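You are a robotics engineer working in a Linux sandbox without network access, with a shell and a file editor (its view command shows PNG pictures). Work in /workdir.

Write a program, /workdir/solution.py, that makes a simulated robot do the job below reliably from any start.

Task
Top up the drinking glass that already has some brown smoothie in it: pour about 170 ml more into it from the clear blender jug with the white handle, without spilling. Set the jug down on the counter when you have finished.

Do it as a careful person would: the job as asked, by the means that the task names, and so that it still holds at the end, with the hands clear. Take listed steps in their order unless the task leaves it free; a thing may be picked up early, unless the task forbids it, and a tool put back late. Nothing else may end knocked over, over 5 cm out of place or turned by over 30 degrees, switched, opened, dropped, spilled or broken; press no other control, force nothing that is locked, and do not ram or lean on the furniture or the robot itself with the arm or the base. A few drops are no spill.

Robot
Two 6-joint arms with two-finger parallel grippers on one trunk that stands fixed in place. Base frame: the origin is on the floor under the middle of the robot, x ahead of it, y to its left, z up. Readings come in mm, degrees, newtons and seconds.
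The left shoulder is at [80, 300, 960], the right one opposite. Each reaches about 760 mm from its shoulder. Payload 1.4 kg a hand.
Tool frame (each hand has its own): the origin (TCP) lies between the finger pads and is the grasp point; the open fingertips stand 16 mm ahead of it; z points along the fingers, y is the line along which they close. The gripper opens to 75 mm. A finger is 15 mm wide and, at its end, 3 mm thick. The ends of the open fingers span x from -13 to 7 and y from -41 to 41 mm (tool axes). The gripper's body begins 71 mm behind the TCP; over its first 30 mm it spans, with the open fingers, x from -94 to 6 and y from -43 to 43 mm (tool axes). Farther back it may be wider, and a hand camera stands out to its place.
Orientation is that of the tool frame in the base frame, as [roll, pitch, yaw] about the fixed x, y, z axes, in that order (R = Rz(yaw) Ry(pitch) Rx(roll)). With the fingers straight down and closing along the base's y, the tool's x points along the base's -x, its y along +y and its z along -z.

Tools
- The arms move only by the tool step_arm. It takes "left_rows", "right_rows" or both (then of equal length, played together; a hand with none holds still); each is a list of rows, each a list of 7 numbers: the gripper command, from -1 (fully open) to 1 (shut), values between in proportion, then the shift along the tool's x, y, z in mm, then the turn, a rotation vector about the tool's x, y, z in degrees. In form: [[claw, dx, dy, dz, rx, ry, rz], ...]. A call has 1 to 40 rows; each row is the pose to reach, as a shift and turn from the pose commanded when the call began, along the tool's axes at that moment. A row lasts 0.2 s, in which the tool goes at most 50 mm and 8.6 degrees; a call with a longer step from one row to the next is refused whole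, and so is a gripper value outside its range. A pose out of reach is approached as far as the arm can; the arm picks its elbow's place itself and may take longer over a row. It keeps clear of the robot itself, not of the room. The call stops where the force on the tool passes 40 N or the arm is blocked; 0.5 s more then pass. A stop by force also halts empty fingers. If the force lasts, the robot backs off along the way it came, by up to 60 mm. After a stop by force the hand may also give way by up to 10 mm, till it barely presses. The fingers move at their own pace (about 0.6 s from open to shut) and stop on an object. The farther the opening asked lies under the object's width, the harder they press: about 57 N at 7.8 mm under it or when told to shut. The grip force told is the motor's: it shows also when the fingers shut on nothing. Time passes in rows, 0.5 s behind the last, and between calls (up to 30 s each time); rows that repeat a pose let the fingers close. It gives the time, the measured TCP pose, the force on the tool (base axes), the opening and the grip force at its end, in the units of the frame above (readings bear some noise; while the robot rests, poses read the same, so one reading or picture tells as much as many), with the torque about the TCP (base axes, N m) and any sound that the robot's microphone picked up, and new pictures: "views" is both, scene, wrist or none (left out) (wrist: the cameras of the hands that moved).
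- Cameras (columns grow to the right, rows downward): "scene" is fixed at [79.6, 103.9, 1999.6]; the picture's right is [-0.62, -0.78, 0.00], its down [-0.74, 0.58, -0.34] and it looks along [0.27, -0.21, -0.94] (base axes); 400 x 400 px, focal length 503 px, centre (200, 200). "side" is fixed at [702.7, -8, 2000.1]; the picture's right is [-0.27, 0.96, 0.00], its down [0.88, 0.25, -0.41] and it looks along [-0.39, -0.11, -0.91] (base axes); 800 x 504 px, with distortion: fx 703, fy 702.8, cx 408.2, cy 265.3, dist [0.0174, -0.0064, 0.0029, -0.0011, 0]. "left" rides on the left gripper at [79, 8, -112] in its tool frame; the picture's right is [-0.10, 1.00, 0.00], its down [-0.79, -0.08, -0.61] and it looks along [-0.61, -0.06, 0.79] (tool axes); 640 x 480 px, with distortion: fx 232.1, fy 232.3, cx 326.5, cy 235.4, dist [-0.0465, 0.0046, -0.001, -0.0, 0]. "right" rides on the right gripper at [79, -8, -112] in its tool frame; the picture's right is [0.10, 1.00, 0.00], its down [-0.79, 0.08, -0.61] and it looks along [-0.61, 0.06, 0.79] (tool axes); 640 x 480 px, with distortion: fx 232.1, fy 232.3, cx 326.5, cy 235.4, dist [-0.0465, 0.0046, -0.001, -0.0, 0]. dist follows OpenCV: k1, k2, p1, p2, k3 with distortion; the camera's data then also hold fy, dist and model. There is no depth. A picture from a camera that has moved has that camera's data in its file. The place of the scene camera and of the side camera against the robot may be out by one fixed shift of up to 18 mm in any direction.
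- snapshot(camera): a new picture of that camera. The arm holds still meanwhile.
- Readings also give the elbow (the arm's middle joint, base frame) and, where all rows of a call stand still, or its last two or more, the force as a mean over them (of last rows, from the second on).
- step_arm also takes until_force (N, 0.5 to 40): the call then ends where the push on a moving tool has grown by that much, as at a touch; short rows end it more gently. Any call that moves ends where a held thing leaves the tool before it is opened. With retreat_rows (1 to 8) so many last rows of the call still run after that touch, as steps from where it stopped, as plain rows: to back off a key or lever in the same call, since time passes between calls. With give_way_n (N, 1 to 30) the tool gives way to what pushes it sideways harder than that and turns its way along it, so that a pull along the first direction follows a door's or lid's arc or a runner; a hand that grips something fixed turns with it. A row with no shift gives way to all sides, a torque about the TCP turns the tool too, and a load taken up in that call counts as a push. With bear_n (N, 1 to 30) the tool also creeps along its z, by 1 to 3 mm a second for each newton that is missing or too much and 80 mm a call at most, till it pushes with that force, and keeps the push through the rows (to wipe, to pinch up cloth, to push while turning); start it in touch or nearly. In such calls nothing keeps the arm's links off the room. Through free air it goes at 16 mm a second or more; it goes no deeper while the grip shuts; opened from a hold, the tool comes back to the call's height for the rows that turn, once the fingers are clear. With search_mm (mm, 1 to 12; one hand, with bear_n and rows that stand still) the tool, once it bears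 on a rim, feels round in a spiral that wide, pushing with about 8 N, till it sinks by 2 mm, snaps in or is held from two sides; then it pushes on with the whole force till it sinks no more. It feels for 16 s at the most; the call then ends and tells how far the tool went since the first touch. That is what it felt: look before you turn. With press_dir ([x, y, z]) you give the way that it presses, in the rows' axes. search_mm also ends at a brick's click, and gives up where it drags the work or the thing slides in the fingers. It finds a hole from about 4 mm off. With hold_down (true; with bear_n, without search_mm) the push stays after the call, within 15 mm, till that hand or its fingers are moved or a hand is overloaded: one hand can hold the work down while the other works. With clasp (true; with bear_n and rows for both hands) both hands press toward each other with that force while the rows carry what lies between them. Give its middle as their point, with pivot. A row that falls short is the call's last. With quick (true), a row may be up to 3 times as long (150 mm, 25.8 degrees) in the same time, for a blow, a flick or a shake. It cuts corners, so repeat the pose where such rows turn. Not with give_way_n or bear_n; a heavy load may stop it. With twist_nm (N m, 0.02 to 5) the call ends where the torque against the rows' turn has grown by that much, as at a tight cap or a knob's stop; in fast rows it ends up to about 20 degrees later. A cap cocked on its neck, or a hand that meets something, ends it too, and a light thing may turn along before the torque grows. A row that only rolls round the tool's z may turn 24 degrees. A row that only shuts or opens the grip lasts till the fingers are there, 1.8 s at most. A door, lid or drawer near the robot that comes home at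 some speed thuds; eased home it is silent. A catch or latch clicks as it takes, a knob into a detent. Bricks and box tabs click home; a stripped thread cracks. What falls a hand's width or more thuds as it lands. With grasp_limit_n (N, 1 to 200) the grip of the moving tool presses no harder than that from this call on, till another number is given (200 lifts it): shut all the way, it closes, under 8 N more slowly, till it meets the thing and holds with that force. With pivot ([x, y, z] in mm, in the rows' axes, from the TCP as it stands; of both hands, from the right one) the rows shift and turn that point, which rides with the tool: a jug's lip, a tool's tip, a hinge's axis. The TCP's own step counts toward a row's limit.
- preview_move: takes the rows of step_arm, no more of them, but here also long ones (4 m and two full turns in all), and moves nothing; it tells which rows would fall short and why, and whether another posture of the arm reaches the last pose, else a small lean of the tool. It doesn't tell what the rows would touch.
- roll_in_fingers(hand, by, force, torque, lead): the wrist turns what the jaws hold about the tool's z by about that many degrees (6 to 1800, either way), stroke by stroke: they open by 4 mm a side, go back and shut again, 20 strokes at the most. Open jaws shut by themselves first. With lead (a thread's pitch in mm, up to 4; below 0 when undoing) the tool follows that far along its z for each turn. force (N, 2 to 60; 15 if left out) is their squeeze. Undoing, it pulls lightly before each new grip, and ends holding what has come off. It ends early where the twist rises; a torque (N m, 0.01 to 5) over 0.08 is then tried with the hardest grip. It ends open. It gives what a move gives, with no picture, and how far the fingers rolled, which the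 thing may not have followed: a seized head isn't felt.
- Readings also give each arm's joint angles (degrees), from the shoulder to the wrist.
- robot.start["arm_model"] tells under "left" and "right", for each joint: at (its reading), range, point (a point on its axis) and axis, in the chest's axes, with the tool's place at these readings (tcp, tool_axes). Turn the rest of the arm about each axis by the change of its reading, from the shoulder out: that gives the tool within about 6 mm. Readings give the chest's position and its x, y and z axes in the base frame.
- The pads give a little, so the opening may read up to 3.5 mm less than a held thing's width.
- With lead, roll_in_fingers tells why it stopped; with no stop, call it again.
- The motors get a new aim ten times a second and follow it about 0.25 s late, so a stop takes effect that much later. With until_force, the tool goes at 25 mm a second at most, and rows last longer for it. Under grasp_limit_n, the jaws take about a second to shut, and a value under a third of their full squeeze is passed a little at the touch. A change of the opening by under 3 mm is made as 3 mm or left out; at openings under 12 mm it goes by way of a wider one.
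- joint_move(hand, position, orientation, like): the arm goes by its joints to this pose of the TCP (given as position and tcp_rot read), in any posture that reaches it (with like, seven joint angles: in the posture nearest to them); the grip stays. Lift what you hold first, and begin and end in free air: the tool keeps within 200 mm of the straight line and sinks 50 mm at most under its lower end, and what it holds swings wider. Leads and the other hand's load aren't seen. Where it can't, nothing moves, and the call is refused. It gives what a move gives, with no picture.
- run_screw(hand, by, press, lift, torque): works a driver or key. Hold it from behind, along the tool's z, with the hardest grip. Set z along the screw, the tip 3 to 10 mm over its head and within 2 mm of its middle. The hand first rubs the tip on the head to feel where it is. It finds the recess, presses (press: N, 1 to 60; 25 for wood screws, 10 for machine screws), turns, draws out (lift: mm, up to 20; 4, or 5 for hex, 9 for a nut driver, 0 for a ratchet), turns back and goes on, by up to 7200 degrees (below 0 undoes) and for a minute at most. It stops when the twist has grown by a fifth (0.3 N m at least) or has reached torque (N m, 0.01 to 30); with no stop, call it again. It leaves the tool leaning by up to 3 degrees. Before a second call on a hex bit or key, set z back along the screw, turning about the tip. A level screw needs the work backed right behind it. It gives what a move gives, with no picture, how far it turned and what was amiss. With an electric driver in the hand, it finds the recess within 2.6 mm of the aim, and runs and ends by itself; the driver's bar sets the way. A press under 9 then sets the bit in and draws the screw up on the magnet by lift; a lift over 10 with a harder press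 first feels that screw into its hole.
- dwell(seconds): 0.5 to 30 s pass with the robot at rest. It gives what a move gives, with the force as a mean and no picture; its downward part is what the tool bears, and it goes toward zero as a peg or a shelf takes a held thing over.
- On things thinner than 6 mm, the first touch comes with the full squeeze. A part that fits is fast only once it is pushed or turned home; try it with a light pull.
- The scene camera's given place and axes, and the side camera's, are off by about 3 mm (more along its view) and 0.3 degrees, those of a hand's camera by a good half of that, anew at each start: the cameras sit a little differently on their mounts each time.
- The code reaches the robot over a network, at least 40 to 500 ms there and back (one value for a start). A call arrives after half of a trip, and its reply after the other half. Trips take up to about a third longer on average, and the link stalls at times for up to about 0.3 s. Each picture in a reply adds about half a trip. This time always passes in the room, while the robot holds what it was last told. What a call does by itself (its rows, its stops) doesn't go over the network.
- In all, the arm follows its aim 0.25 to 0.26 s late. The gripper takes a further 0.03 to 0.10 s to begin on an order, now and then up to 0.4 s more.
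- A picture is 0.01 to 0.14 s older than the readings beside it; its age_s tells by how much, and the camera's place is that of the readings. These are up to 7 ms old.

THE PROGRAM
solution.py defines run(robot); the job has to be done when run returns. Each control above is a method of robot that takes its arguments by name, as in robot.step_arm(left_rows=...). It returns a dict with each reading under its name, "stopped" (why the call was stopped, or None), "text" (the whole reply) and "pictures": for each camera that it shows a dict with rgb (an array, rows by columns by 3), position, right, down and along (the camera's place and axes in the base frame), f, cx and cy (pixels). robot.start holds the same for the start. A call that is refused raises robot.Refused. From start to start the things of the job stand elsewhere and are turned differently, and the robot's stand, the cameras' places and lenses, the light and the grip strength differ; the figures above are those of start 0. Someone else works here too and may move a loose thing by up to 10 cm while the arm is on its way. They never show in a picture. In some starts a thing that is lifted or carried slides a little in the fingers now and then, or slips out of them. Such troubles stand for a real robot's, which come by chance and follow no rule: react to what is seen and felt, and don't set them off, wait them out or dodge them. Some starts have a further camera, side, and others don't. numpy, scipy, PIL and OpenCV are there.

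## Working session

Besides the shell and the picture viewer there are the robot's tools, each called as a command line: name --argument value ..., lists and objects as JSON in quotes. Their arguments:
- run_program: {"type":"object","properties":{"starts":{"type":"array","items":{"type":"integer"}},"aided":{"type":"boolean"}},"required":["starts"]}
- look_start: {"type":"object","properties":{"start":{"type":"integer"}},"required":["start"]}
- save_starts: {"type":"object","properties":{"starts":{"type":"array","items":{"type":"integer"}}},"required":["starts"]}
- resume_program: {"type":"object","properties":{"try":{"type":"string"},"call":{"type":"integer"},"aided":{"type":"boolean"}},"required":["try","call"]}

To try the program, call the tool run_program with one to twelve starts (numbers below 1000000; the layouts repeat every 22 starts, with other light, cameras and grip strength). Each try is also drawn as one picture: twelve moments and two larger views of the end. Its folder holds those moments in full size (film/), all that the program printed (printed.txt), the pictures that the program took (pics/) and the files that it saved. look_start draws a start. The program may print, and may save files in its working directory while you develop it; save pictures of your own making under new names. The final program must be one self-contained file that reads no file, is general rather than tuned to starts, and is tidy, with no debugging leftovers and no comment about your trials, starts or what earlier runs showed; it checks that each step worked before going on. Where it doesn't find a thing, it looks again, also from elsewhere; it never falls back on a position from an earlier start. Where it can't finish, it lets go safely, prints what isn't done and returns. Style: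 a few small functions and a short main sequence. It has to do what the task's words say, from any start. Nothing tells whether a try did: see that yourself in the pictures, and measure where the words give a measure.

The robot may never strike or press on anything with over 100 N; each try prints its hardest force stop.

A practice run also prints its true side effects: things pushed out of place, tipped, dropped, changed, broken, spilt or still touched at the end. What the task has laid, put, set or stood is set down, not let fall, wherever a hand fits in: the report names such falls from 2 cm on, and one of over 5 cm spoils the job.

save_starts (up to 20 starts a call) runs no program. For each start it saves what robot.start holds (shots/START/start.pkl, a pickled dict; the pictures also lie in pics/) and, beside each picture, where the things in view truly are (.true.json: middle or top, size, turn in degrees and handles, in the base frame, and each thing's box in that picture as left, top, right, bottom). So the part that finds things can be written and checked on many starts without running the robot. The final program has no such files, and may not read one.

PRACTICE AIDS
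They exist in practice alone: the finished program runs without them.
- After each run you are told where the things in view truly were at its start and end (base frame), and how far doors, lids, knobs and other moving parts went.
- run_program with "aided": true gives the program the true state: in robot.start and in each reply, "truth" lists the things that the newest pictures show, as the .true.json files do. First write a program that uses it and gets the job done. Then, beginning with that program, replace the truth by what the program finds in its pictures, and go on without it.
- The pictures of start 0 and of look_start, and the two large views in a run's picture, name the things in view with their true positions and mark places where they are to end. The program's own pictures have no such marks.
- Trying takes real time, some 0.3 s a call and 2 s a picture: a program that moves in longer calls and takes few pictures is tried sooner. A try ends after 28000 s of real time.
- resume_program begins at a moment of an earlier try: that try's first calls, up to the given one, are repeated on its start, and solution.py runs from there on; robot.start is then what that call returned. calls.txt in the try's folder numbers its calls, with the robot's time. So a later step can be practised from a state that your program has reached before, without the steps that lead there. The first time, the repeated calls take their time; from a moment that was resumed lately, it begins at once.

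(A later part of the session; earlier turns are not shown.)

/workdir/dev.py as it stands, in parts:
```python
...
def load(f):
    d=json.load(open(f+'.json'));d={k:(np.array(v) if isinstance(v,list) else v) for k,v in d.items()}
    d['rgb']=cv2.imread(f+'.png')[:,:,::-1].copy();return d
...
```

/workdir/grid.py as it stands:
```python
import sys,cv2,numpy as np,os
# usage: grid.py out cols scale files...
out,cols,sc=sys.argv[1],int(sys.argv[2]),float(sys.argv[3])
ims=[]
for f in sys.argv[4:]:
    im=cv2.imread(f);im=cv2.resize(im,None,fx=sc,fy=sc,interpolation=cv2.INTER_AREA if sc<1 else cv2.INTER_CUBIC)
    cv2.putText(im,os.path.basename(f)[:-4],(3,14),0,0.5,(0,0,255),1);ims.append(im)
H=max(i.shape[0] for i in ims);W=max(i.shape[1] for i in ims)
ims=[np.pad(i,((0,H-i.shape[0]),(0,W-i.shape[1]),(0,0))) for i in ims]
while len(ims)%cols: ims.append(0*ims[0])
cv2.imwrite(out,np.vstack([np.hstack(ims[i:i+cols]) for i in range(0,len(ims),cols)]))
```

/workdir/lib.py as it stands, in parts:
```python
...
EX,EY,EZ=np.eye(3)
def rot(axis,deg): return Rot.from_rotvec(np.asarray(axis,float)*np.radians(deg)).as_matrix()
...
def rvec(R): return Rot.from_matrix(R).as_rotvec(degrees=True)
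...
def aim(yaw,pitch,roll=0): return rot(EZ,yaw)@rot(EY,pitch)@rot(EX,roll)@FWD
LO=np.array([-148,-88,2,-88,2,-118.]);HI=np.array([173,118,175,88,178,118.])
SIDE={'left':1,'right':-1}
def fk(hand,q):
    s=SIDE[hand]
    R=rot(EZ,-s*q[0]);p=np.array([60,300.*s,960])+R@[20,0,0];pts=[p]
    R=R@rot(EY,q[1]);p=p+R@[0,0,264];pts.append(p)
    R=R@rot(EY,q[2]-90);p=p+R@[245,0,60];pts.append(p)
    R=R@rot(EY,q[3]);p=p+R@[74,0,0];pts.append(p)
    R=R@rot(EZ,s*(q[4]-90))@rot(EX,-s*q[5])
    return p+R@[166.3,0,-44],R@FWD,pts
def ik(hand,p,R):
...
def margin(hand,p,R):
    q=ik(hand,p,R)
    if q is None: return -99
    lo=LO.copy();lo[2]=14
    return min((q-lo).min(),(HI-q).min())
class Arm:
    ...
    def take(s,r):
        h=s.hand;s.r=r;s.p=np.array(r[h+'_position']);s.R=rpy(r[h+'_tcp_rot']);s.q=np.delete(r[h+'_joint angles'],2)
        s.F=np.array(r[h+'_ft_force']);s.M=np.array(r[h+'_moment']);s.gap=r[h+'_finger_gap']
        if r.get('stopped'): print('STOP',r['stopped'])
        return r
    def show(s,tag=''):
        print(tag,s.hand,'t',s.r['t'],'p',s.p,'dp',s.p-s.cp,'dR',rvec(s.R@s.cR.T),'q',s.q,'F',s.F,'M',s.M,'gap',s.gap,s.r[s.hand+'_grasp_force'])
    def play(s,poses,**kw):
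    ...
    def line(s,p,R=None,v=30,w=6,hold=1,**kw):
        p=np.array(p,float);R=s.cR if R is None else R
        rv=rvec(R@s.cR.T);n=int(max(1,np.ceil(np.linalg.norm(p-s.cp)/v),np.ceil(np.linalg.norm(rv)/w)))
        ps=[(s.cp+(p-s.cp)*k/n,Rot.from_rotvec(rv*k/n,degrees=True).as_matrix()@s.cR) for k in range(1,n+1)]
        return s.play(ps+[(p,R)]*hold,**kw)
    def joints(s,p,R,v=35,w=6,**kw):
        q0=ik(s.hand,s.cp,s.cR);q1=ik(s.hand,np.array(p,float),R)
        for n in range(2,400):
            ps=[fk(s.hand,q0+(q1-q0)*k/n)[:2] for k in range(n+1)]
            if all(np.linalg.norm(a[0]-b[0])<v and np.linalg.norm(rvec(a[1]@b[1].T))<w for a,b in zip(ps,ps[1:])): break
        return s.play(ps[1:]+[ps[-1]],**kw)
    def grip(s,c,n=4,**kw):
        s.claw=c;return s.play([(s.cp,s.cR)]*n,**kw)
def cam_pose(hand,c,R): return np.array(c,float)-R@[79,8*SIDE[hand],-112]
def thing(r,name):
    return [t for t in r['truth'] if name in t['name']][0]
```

View /workdir/v/a.png

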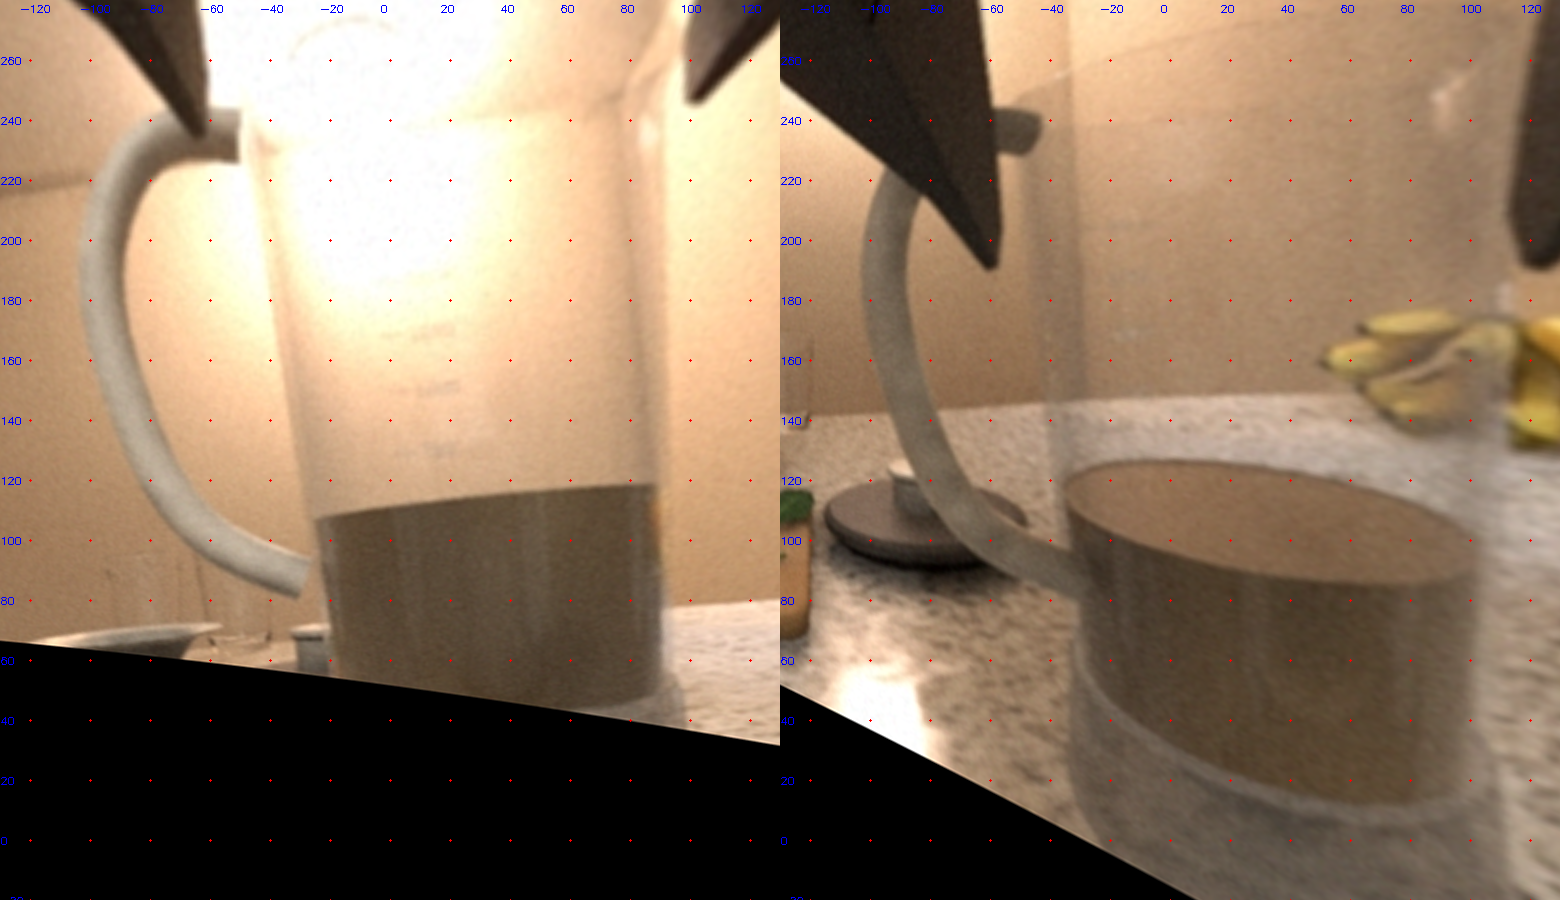

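```bash
cd /workdir; cat > e2.py <<'E'
def run(robot):
    L,Rr=Arm(robot,'left'),Arm(robot,'right')
    J=thing(robot.start,'jug');G=thing(robot.start,'glass')
    j=np.array(J['centre']);g=np.array(G['centre']);yaw=J['yaw'];u=rot(EZ,yaw)@EX
    def jug(r):
        r=robot.snapshot(camera='scene')
        t=thing(r,'jug');print('   jug',t['centre'],t['yaw'],t['tilt'],t['foot_top_z'],t['handles'],'in tool',Rr.R.T@(np.array(t['handles'][0])-Rr.p),Rr.R.T@(np.array(t['centre'])-Rr.p))
    R=aim(-50,25);L.joints(cam_pose('left',g-230*rot(EZ,-50)@EX+[0,0,90],R),R,views='wrist');L.show()
    R=aim(yaw-90,10);h=j-94*u;h[2]=1125
    Rr.claw=-0.25
    Rr.joints(h-R[:,2]*120,R,views='wrist');Rr.show()
    Rr.line(h-R[:,2]*50,views='wrist');Rr.show()
    Rr.line(h+R[:,2]*10,v=15,views='wrist');Rr.show();jug(0)
    Rr.grip(1,5,views='wrist');Rr.show('grip');jug(0)
    for k in range(3):
        Rr.line(Rr.cp+[0,0,20],v=8,hold=3);Rr.show('lift');jug(0)
    Rr.take(robot.dwell(seconds=5));Rr.show('dwell');jug(0)
    robot.snapshot(camera='right');robot.snapshot(camera='left')
    ax=rot(EZ,yaw)@EY
    for k in range(4):
        Rr.line(Rr.cp+[0,0,10],rot(ax,12)@Rr.cR,w=3,hold=3,views='wrist');Rr.show('tilt');jug(0)
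    robot.snapshot(camera='left')
E
cat lib.py e2.py > solution.py
cat > t3.py <<'E'
from lib import *
g=np.array([627,173,997.]);j=np.array([493,-170,1063.]);yaw=82;u=rot(EZ,yaw)@EX
R=aim(-50,25);print(ik('left',cam_pose('left',g-230*rot(EZ,-50)@EX+[0,0,90],R),R))
R=aim(yaw-90,10);h=j-94*u;h[2]=1125
for d in (-120,0): print(ik('right',h+d*R[:,2],R))
E
python3 t3.py
```

```text
[ -5.77  21.23  68.17  40.26  41.47 -31.85]
[ 26.86 -39.63 127.22  14.54 124.25   6.9 ]
[ 12.46 -16.11 120.49  -3.72 110.14   3.71]
```

run_program --starts '[21]' --aided true

```text
start 21: the program ran to its end; ended at 37 s after 26 calls; force stops 0; side effects: jug tipped; jug is still touched; picture: runs/004_start21/film.png
truly, at the start (base frame, mm): blender jug middle [493.0, -170.0, 1063.0], turned 82.0 degrees; patterned glass middle [627.0, 173.0, 997.0], turned -30.0 degrees; top left drawer middle [574.0, 495.0, 813.0], slid to 0.0 (shut 0.0, open 475.0); pulse button middle [603.0, 590.0, 986.0], slid to -0.0 (shut 0.0, open 4.0); spinach leaf middle [643.0, -363.0, 960.0], turned -101.0 degrees; spinach leaf middle [656.0, -486.0, 958.0], turned -124.0 degrees; dish cloth middle [465.0, -828.0, 941.0], its own corners [[350.0, -784.0, 941.0], [351.0, -785.0, 943.0], [569.0, -769.0, 943.0], [569.0, -767.0, 941.0]], 52% lying open
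truly, at the end (base frame, mm): blender jug middle [474.0, -230.0, 1080.0], turned 94.0 degrees; patterned glass middle [627.0, 173.0, 997.0], turned -30.0 degrees; spinach leaf middle [643.0, -363.0, 960.0], turned -101.0 degrees; blender lid middle [730.0, -220.0, 964.0], turned -90.0 degrees; spinach leaf middle [718.0, -324.0, 959.0], turned 21.0 degrees; wooden board middle [685.0, -422.0, 948.0], turned -90.0 degrees; spinach leaf middle [717.0, -391.0, 959.0], turned 38.0 degrees; spinach leaf middle [656.0, -486.0, 958.0], turned -124.0 degrees; spinach leaf middle [734.0, -438.0, 960.0], turned -128.0 degrees; pulse button middle [603.0, 590.0, 986.0], slid to -0.0 (shut 0.0, open 4.0); top left drawer middle [574.0, 495.0, 813.0], slid to 0.0 (shut 0.0, open 475.0); banana middle [925.0, 390.0, 1024.0], turned -90.0 degrees; banana middle [936.0, 347.0, 981.0], turned -90.0 degrees; banana middle [954.0, 339.0, 1026.0], turned -90.0 degrees; drive coupling middle [700.0, 625.0, 1081.0], turned to 0.0 degrees (shut 0.0, open 360.0); spinach leaf middle [719.0, -528.0, 960.0], turned 14.0 degrees
truly, parts that move: top left drawer slides from 0 (shut) to 475 (open) mm: 0 at the start, 0 to 0 on the way, 0 at the end; pulse button slides from 0 (shut) to 4 (open) mm: -0 at the start, -0 to -0 on the way, -0 at the end; drive coupling turns from 0 (shut) to 360 (open) degrees: 0 at the start, 0 to 0 on the way, 0 at the end
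487.4 -263.3 1122.1] dp [ -2.27   1.16 -21.16] dR [-1.15  3.29  0.24] q [ 12.  -13.3 116.2   1.  109.6   3.1] F [-2.9  1.1 -6.2] M [-0.22 -0.7  -0.18] gap 16.9 56.8
   jug [490.0, -172.0, 1065.0] 82.0 3 [939.0, 1192.0] [[481.0, -262.0, 1121.0]] in tool [ 2.54  0.46 -6.1 ] [55.33 92.38  2.94]
lift right t 18.3 p [ 484.4 -264.7 1127.4] dp [ -5.27  -0.24 -35.86] dR [-2.19  6.28  0.27] q [ 12.  -12.6 112.    7.5 109.7   2.7] F [-2.8  0.8 -9.6] M [-0.3  -0.57 -0.15] gap 17.1 56.8
   jug [484.0, -175.0, 1068.0] 82.0 6 [936.0, 1201.0] [[478.0, -263.0, 1126.0]] in tool [ 3.1   0.91 -5.94] [55.89 91.87  3.23]
lift right t 20.4 p [ 483.8 -265.9 1132.6] dp [ -5.87  -1.44 -50.66] dR [-3.47  9.28  0.31] q [ 12.  -11.1 107.2  13.7 109.8   2. ] F [ -2.6   0.  -10.7] M [-0.47 -0.48 -0.16] gap 17.1 56.8
   jug [480.0, -177.0, 1071.0] 83.0 9 [934.0, 1209.0] [[477.0, -264.0, 1131.0]] in tool [ 3.68  1.14 -6.13] [56.21 92.43  3.12]
dwell right t 26.3 p [ 483.8 -266.  1132.7] dp [ -5.87  -1.54 -50.56] dR [-3.47  9.28  0.31] q [ 12.  -11.1 107.2  13.8 109.8   2. ] F [-2.1 -0.2 -9.8] M [-0.47 -0.5  -0.09] gap 17.1 57.3
   jug [480.0, -177.0, 1071.0] 83.0 9 [934.0, 1209.0] [[477.0, -264.0, 1131.0]] in tool [ 3.77  1.25 -6.11] [56.3  92.53  3.14]
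tilt right t 29.2 p [ 485.  -256.5 1150.6] dp [ -4.67   7.96 -42.66] dR [-0.59  7.89  2.17] q [ 15.  -10.  103.5  15.5 112.2  -6.7] F [-2.5  1.3 -7.5] M [ 0.03 -0.25 -0.04] gap 17.1 56.5
   jug [477.0, -176.0, 1077.0] 86.0 14 [928.0, 1227.0] [[479.0, -254.0, 1150.0]] in tool [ 2.    2.15 -5.83] [54.72 94.63  3.36]
tilt right t 31.6 p [ 486.7 -253.2 1168.4] dp [ -2.97  11.26 -34.86] dR [0.81 5.85 2.96] q [ 17.6  -9.4 101.5  14.6 115.8 -17.2] F [-3.  -0.1 -6.5] M [ 0.22 -0.2   0.06] gap 17.1 57.1
   jug [477.0, -186.0, 1083.0] 88.0 23 [925.0, 1241.0] [[481.0, -249.0, 1168.0]] in tool [ 0.49  3.78 -5.98] [52.78 95.45  2.52]
tilt right t 34.0 p [ 489.6 -253.9 1181.8] dp [ -0.07  10.56 -31.46] dR [0.91 5.22 2.81] q [ 19.7  -8.   99.6  13.9 119.9 -28.8] F [-1.7 -0.1 -4.8] M [ 0.18 -0.04  0.03] gap 17.1 57.1
   jug [479.0, -204.0, 1085.0] 89.0 35 [921.0, 1250.0] [[484.0, -249.0, 1182.0]] in tool [-1.19  3.76 -6.31] [51.25 96.63  2.87]
tilt right t 36.3 p [ 490.4 -257.1 1183.8] dp [  0.73   7.36 -39.46] dR [-0.67  7.23  2.44] q [ 21.3  -6.5  99.3  13.6 123.7 -41.7] F [-2.  -0.1 -6.4] M [-0.01 -0.14 -0.01] gap 17.1 57.0
   jug [474.0, -230.0, 1080.0] 94.0 49 [915.0, 1245.0] [[486.0, -251.0, 1183.0]] in tool [-2.48  4.73 -5.35] [49.4  96.59  2.61]
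```

```bash
cd /workdir; head -12 runs/004_start21/printed.txt | cut -c1-250; ls runs/004_start21/pics/*.png | xargs -n1 basename | tr '\n' ' '; P=runs/004_start21/pics; python3 grid.py v/a.png 3 0.8 $(ls $P/*_right.png | sed -n '2,5p;10p') $(ls $P/*_left.png | sed -n '2p')
```

```text
 left t 3.8 p [ 556.5  239.3 1111.5] dp [-3.24 -1.41  0.23] dR [0.31 0.71 0.18] q [ -5.5  20.8  68.2  41.2  42.1 -31.8] F [-3.6 -0.4 -1.4] M [0.   0.08 0.02] gap 75.0 0.0
 right t 8.4 p [ 363.6 -247.1 1144.3] dp [ 0.71 -0.46 -1.54] dR [-0.35  0.54  0.14] q [ 26.5 -39.3 127.   15.  123.7   6.7] F [ 2.1 -1.1  2.5] M [-0.03  0.03  0.02] gap 46.9 0.1
 right t 9.9 p [ 428.9 -256.3 1128.4] dp [-2.26 -0.07 -5.28] dR [ 0.08  0.59 -0.  ] q [ 17.  -26.8 125.7   2.8 114.6   4.9] F [-2.9  0.9 -1.3] M [ 0.    0.03 -0.05] gap 46.9 0.1
 right t 11.9 p [ 487.5 -263.7 1119.2] dp [-2.17  0.76 -4.06] dR [ 0.21  0.58 -0.01] q [ 12.  -14.2 119.9  -4.4 109.7   4. ] F [-3.4  0.5 -1.5] M [ 0.02  0.03 -0.08] gap 46.9 0.1
   jug [493.0, -170.0, 1063.0] 82.0 0 [940.0, 1185.0] [[481.0, -260.0, 1117.0]] in tool [ 3.45  2.75 -6.43] [56.85 93.43  2.89]
grip right t 14.1 p [ 488.2 -262.8 1118. ] dp [-1.47  1.66 -5.26] dR [-0.43  0.85  0.35] q [ 12.1 -14.  119.8  -4.4 109.5   3.3] F [-2.2  0.7  1.2] M [-0.24 -0.26 -0.11] gap 16.9 56.8
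   jug [493.0, -171.0, 1063.0] 82.0 0 [939.0, 1187.0] [[481.0, -261.0, 1117.0]] in tool [ 2.35  0.84 -7.06] [54.57 92.14  2.8 ]
lift right t 16.2 p [ 487.4 -263.3 1122.1] dp [ -2.27   1.16 -21.16] dR [-1.15  3.29  0.24] q [ 12.  -13.3 116.2   1.  109.6   3.1] F [-2.9  1.1 -6.2] M [-0.22 -0.7  -0.18] gap 16.9 56.8
   jug [490.0, -172.0, 1065.0] 82.0 3 [939.0, 1192.0] [[481.0, -262.0, 1121.0]] in tool [ 2.54  0.46 -6.1 ] [55.33 92.38  2.94]
lift right t 18.3 p [ 484.4 -264.7 1127.4] dp [ -5.27  -0.24 -35.86] dR [-2.19  6.28  0.27] q [ 12.  -12.6 112.    7.5 109.7   2.7] F [-2.8  0.8 -9.6] M [-0.3  -0.57 -0.15] gap 17.1 56.8
   jug [484.0, -175.0, 1068.0] 82.0 6 [936.0, 1201.0] [[478.0, -263.0, 1126.0]] in tool [ 3.1   0.91 -5.94] [55.89 91.87  3.23]
lift right t 20.4 p [ 483.8 -265.9 1132.6] dp [ -5.87  -1.44 -50.66] dR [-3.47  9.28  0.31] q [ 12.  -11.1 107.2  13.7 109.8   2. ] F [ -2.6   0.  -10.7] M [-0.47 -0.48 -0.16] gap 17.1 56.8
000_left.png 000_right.png 000_scene.png 001_left.png 002_right.png 004_right.png 005_right.png 006_scene.png 007_right.png 008_scene.png 010_scene.png 012_scene.png 014_scene.png 017_scene.png 018_right.png 019_left.png 020_right.png 021_scene.png 022_right.png 023_scene.png 024_right.png 025_scene.png 026_right.png 027_scene.png 028_left.png 
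```

View /workdir/v/a.png

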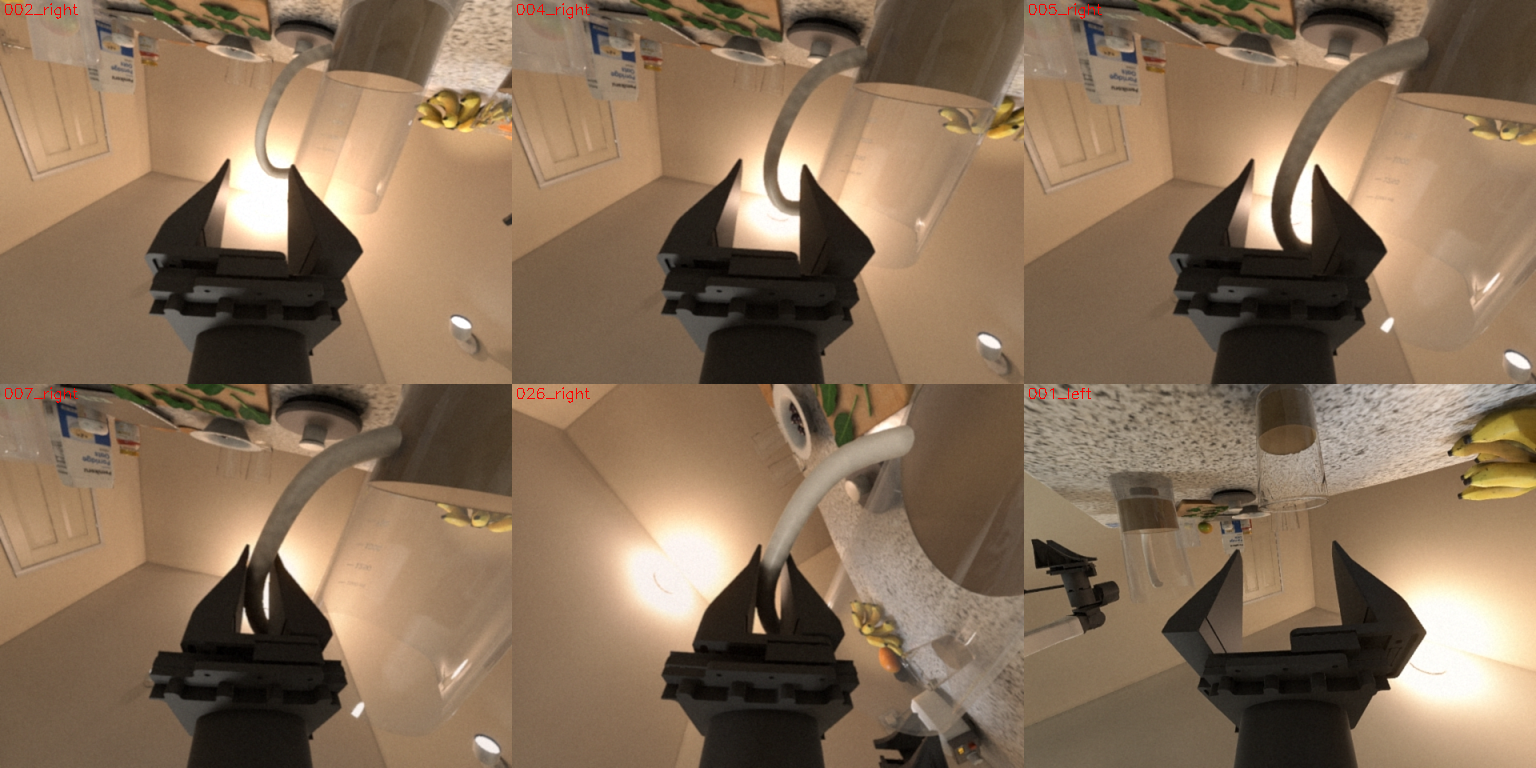

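```bash
cd /workdir; cat >> lib.py <<'E'
def jac(hand,q,pt=None):
    p,R,pts=fk(hand,q);s=SIDE[hand];p=p if pt is None else pt
    R1=rot(EZ,-s*q[0]);y=R1@EY;R4=R1@rot(EY,q[1]+q[2]-90+q[3])
    ax=[-s*EZ,y,y,y,s*R4@EZ,-s*R[:,2]];o=[np.array([60,300.*s,960])]+pts+[pts[3]]
    return np.array([np.r_[np.cross(a,p-b)/1000,a] for a,b in zip(ax,o)]).T
E
cat > t4.py <<'E'
from lib import *
import re
for l in open('runs/004_start21/printed.txt'):
    if ' right t' not in l: continue
    v=[np.array(x.split(),float) for x in re.findall(r'\[([^\]]*)\]',l)]
    p,dp,dR,q,F,M=v
    R=fk('right',q)[1];cR=Rot.from_rotvec(-dR,degrees=True).as_matrix()@R
    qc=ik('right',p-dp,cR);tau=jac('right',q).T@np.r_[F,M]
    print(q-qc,tau,tau/np.radians(q-qc))
E
python3 t4.py
```

```text
[-0.28  0.33 -0.17  0.37 -0.4  -0.19] [-0.43 -0.39 -1.09 -0.59  0.18 -0.07] [ 85.57 -67.66 367.6  -90.75 -26.36  21.67]
[ 0.13 -0.39  0.92  0.14  0.08  0.3 ] [ 0.41  0.06  0.8   0.53 -0.07  0.03] [174.35  -8.15  50.   219.61 -47.99   5.1 ]
[ 0.21 -0.21  0.57  0.29  0.15  0.38] [0.26 0.12 1.04 0.64 0.04 0.03] [ 71.77 -33.17 104.95 124.57  14.22   4.59]
[ 0.33  0.02  0.38  0.43  0.02 -0.26] [ 0.27 -1.01 -0.57 -0.29  0.1  -0.16] [   47.56 -2565.06   -86.94   -37.98   232.51    35.66]
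[ 0.21  0.65  1.4   1.24  0.06 -0.47] [ 0.39  1.45  2.5   0.94  0.05 -0.04] [110.08 127.4  102.12  43.53  49.52   4.43]
[ 0.2   0.96  2.06  3.28  0.13 -0.89] [ 0.29  2.94  4.15  1.79  0.03 -0.12] [ 84.05 176.13 115.34  31.24  13.68   7.85]
[ 0.22  1.78  2.32  5.18  0.3  -1.54] [-0.07  3.49  4.69  2.1   0.19 -0.29] [-19.02 112.48 115.88  23.2   36.29  10.92]
[ 0.22  1.73  2.44  5.11  0.3  -1.54] [-0.1   3.18  4.22  1.84  0.16 -0.32] [-27.29 105.5   98.98  20.67  31.26  11.96]
[ 0.43  1.25  2.03  4.91 -2.05  1.03] [ 0.62  2.37  3.25  1.49 -0.27  0.2 ] [ 83.33 108.85  92.01  17.33   7.59  11.12]
[ 0.41  0.43  2.23  3.65 -3.07  2.09] [ 0.16  1.74  2.78  1.32 -0.14  0.33] [ 22.   234.39  71.48  20.72   2.65   9.09]
[ 0.25  0.54  1.79  3.5  -3.07  2.33] [ 0.07  1.46  2.06  0.96 -0.11  0.29] [ 15.14 155.14  65.96  15.78   1.96   7.15]
[-0.06  1.01  2.    4.97 -2.87  1.74] [ 0.03  1.99  2.68  1.18 -0.05  0.24] [-32.64 112.96  76.76  13.62   0.98   7.82]
```

```bash
cd /workdir; cat > t5.py <<'E'
from lib import *
import json
GRIP=np.array([-123,0,183.]);LIP=np.array([75,0,245.])
def hold(side,pitch,depth=8):
    R=aim(-90*side,pitch);return GRIP+R[:,2]*depth,R
for s in range(22):
    t=json.load(open(f'shots/{s}/pics/000_scene.true.json'))['things']
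    J=[x for x in t if 'jug' in x['name']][0];G=[x for x in t if 'glass' in x['name']][0]
    Rj=rot(EZ,J['yaw']);pj=np.array(J['centre'])-[0,0,123]+Rj@[28,0,0];g=np.array(G['centre']);g[2]=1054
    out=f"{s:2d} {pj[:2]} y{J['yaw']:.0f} g{g[:2]} "
    for hand in SIDE:
      for side in (1,-1):
        best=None
        for pitch in (0,10,20,30):
            hp,hR=hold(side,pitch)
            m=min(margin(hand,pj+Rj@(hp-d*hR[:,2])+[0,0,z],Rj@hR) for d,z in ((0,0),(90,0),(0,80)))
            ok=[]
            for b in range(-180,180,10):
                mm=99
                for tilt in (0,30,50,65,80):
                    R=rot(EZ,b)@rot(EY,tilt);lip=g+[0,0,max(30,245*np.cos(np.radians(tilt))-60)]-rot(EZ,b)@[15+max(0,50-tilt)*1.2,0,0]
                    mm=min(mm,margin(hand,lip+R@(hp-LIP),R@hR))
                ok.append((mm,b))
            mp=max(ok)
            if best is None or min(m,mp[0])>best[0]: best=(min(m,mp[0]),pitch,m,mp[0],[b for a,b in ok if a>8])
        if best[0]>0: out+=f"| {hand[0]}{side:+d} p{best[1]} g{best[2]:.0f} pour{best[3]:.0f} {best[4][:1]+best[4][-1:]}"
    print(out)
E
python3 t5.py
```

```text
 0 [ 440.97 -105.86] y111 g[437.  62.] | r+1 p10 g48 pour39 [80, 140]
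 1 [ 429.62 -100.83] y-155 g[515.  88.] | l-1 p0 g41 pour38 [-130, -60]
 2 [ 508.51 -137.  ] y91 g[541. 142.] | r+1 p0 g35 pour29 [90, 120]
 3 [ 505.34 -273.79] y124 g[547.  56.] | r+1 p10 g23 pour39 [80, 110]
 4 [ 546.95 -196.71] y-27 g[685.  74.] 
 5 [ 634.18 -136.39] y-102 g[597. 157.] 
 6 [ 488.51 -110.96] y-112 g[467. 123.] | l-1 p10 g54 pour39 [-130, -60]| r-1 p0 g8 pour38 [-40, 20]
 7 [ 599.06 -140.06] y55 g[698. 181.] 
 8 [560.17 -85.62] y115 g[646. 198.] 
 9 [471.21 -85.41] y-173 g[642. 155.] 
10 [ 516.98 -173.02] y2 g[557.  82.] | l+1 p0 g35 pour38 [10, 70]
11 [ 462.93 -260.95] y-4 g[638.  80.] | l+1 p0 g37 pour38 [10, 60]
12 [642.05 -77.75] y15 g[547. 169.] | l+1 p0 g35 pour38 [20, 90]
13 [ 587.49 -237.34] y-11 g[595. -14.] 
14 [ 586.75 -191.05] y-105 g[587. 124.] 
15 [ 561.44 -127.11] y85 g[513.  59.] | r+1 p10 g56 pour39 [80, 120]
16 [538.98 -63.98] y-2 g[672. 222.] | l+1 p10 g17 pour34 [40, 60]
17 [ 551.07 -220.15] y96 g[562.  20.] | r+1 p10 g58 pour40 [70, 110]
18 [ 499.72 -108.08] y74 g[646. 254.] 
19 [ 577.79 -113.59] y7 g[524.  96.] | l+1 p0 g31 pour38 [10, 80]
20 [ 511.93 -107.05] y4 g[556. 262.] | l+1 p10 g33 pour39 [30, 90]
21 [ 496.9  -142.27] y82 g[627. 173.] 
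```

```bash
cd /workdir; cat >> lib.py <<'E'
KP=np.array([100,100,100,15,10,10.])
GRIP=np.array([-123,0,183.]);LIP=np.array([75,0,245.])
class LArm(Arm):
    """desired pose dp,dR; command = desired + sag"""
    def __init__(s,*a):
        super().__init__(*a);s.w=0;s.com=np.zeros(3);s.res=np.zeros(6);s.dp,s.dR=s.p.copy(),s.R.copy()
    def tau(s,q): 
        p,R,_=fk(s.hand,q);return jac(s.hand,q,p+R@s.com).T@[0,0,-1,0,0,0]
    def cmd(s,p,R,w,res):
        q=ik(s.hand,p,R);qc=q-np.degrees(s.tau(q)*w/KP)+res
        if (qc<LO).any() or (qc>HI).any() or qc[2]<15: print('LIMIT',qc)
        return fk(s.hand,np.clip(qc,LO+.3,HI-.3))[:2]
    def path(s,poses,w=None,hold=2,**kw):
        w=s.w if w is None else w;n=len(poses)
        c=[s.cmd(p,R,s.w+(w-s.w)*(i+1)/n,s.res) for i,(p,R) in enumerate(poses)]
        s.w=w;s.dp,s.dR=poses[-1]
        return s.play(c+[c[-1]]*hold,**kw)
    def to(s,p,R=None,v=25,a=4,n=1,**kw):
        p=np.array(p,float);R=s.dR if R is None else R
        rv=rvec(R@s.dR.T);n=int(max(n,np.ceil(np.linalg.norm(p-s.dp)/v),np.ceil(np.linalg.norm(rv)/a)))
        return s.path([(s.dp+(p-s.dp)*k/n,Rot.from_rotvec(rv*k/n,degrees=True).as_matrix()@s.dR) for k in range(1,n+1)],**kw)
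    def viaj(s,p,R,**kw):
        r=s.joints(p,R,**kw);s.dp,s.dR=s.cp,s.cR;return r
    def fix(s,gain=0.7):
        s.res=s.res+gain*(ik(s.hand,s.dp,s.dR)-s.q);return s.to(s.dp,n=2)
    def show(s,tag=''):
        qc=ik(s.hand,s.cp,s.cR)
        print(tag,s.hand[0],'t',s.r['t'],'e',s.p-s.dp,rvec(s.R@s.dR.T),'q',s.q.round(0),'q-qc',s.q-qc,'tau',s.tau(s.q)*10,'F',s.F,'gap',s.gap)
def jugpose(t):
    c=np.array(t['centre']);h=np.array(t['handles'][0]);y=t['yaw']
    return c,h
E
cat > e3.py <<'E'
def run(robot):
    A=LArm(robot,'right')
    J=thing(robot.start,'jug');Rj=rot(EZ,J['yaw']);pj=np.array(J['centre'])-[0,0,123]+Rj@[28,0,0]
    az={-4:0,2:45,-11:20,-27:60}[J['yaw']];pitch=15
    def jug():
        r=robot.snapshot(camera='scene')
        t=thing(r,'jug');T=A.R.T;c,h=jugpose(t)
        print('   jug',t['yaw'],t['tilt'],t['foot_top_z'],'in tool',T@(h-A.p),T@(c-h))
    R=Rj@aim(az,pitch);h=pj+Rj@GRIP
    A.claw=-0.25
    A.viaj(np.array([260,-330,1150.]),aim(10,20))
    A.viaj(h-R[:,2]*60,R);A.show()
    A.to(h+R[:,2]*8,v=15);A.show();jug()
    A.grip(1,5,views='wrist');A.show('grip');jug()
    A.com=R.T@(pj+[0,0,95]-A.dp)
    A.to(A.dp+[0,0,5],w=10,n=10);A.show('load');jug()
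    A.to(A.dp+[0,0,40],v=5);A.show('lift');jug()
    A.fix();A.show('fix');jug()
    A.take(robot.dwell(seconds=5));A.show('dwell');jug()
    for k in range(2):
        A.to(A.dp+[0,0,15],rot(Rj@EY,15)@A.dR,a=2);A.show('tilt');jug()
E
cat lib.py e3.py > solution.py
cat > t3.py <<'E'
from lib import *
import json
for s,az in ((11,0),(10,45),(13,20),(4,60)):
    t=json.load(open(f'shots/{s}/pics/000_scene.true.json'))['things']
    J=[x for x in t if 'jug' in x['name']][0];Rj=rot(EZ,J['yaw']);pj=np.array(J['centre'])-[0,0,123]+Rj@[28,0,0]
    R=Rj@aim(az,15);h=pj+Rj@GRIP
    print(s,h,ik('right',h-60*R[:,2],R),ik('right',h,R))
print(ik('right',np.array([260,-330,1150.]),aim(10,20)))
E
python3 t3.py
```

```text
11 [ 340.23 -252.37 1123.  ] [ 40.17 -52.55 125.44  37.6  132.3   14.11] [ 23.84 -44.69 129.4   22.14 116.81   7.78]
10 [ 394.06 -177.32 1123.  ] [ -8.51 -30.68 118.64  27.36  37.23 -20.65] [  3.33 -23.87 120.15  14.04  48.17 -13.88]
13 [ 466.75 -213.87 1123.  ] [ 14.88 -29.24 120.88  13.43  95.68   1.53] [ 13.61 -16.83 117.17   4.71  94.45   1.2 ]
4 [ 437.35 -140.87 1123.  ] [ 12.81 -29.2  120.61  14.52  70.52  -5.44] [ 17.15 -17.43 117.43   5.56  74.71  -4.2 ]
[-41.83 -49.64 115.54  54.59  42.38 -23.51]
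```

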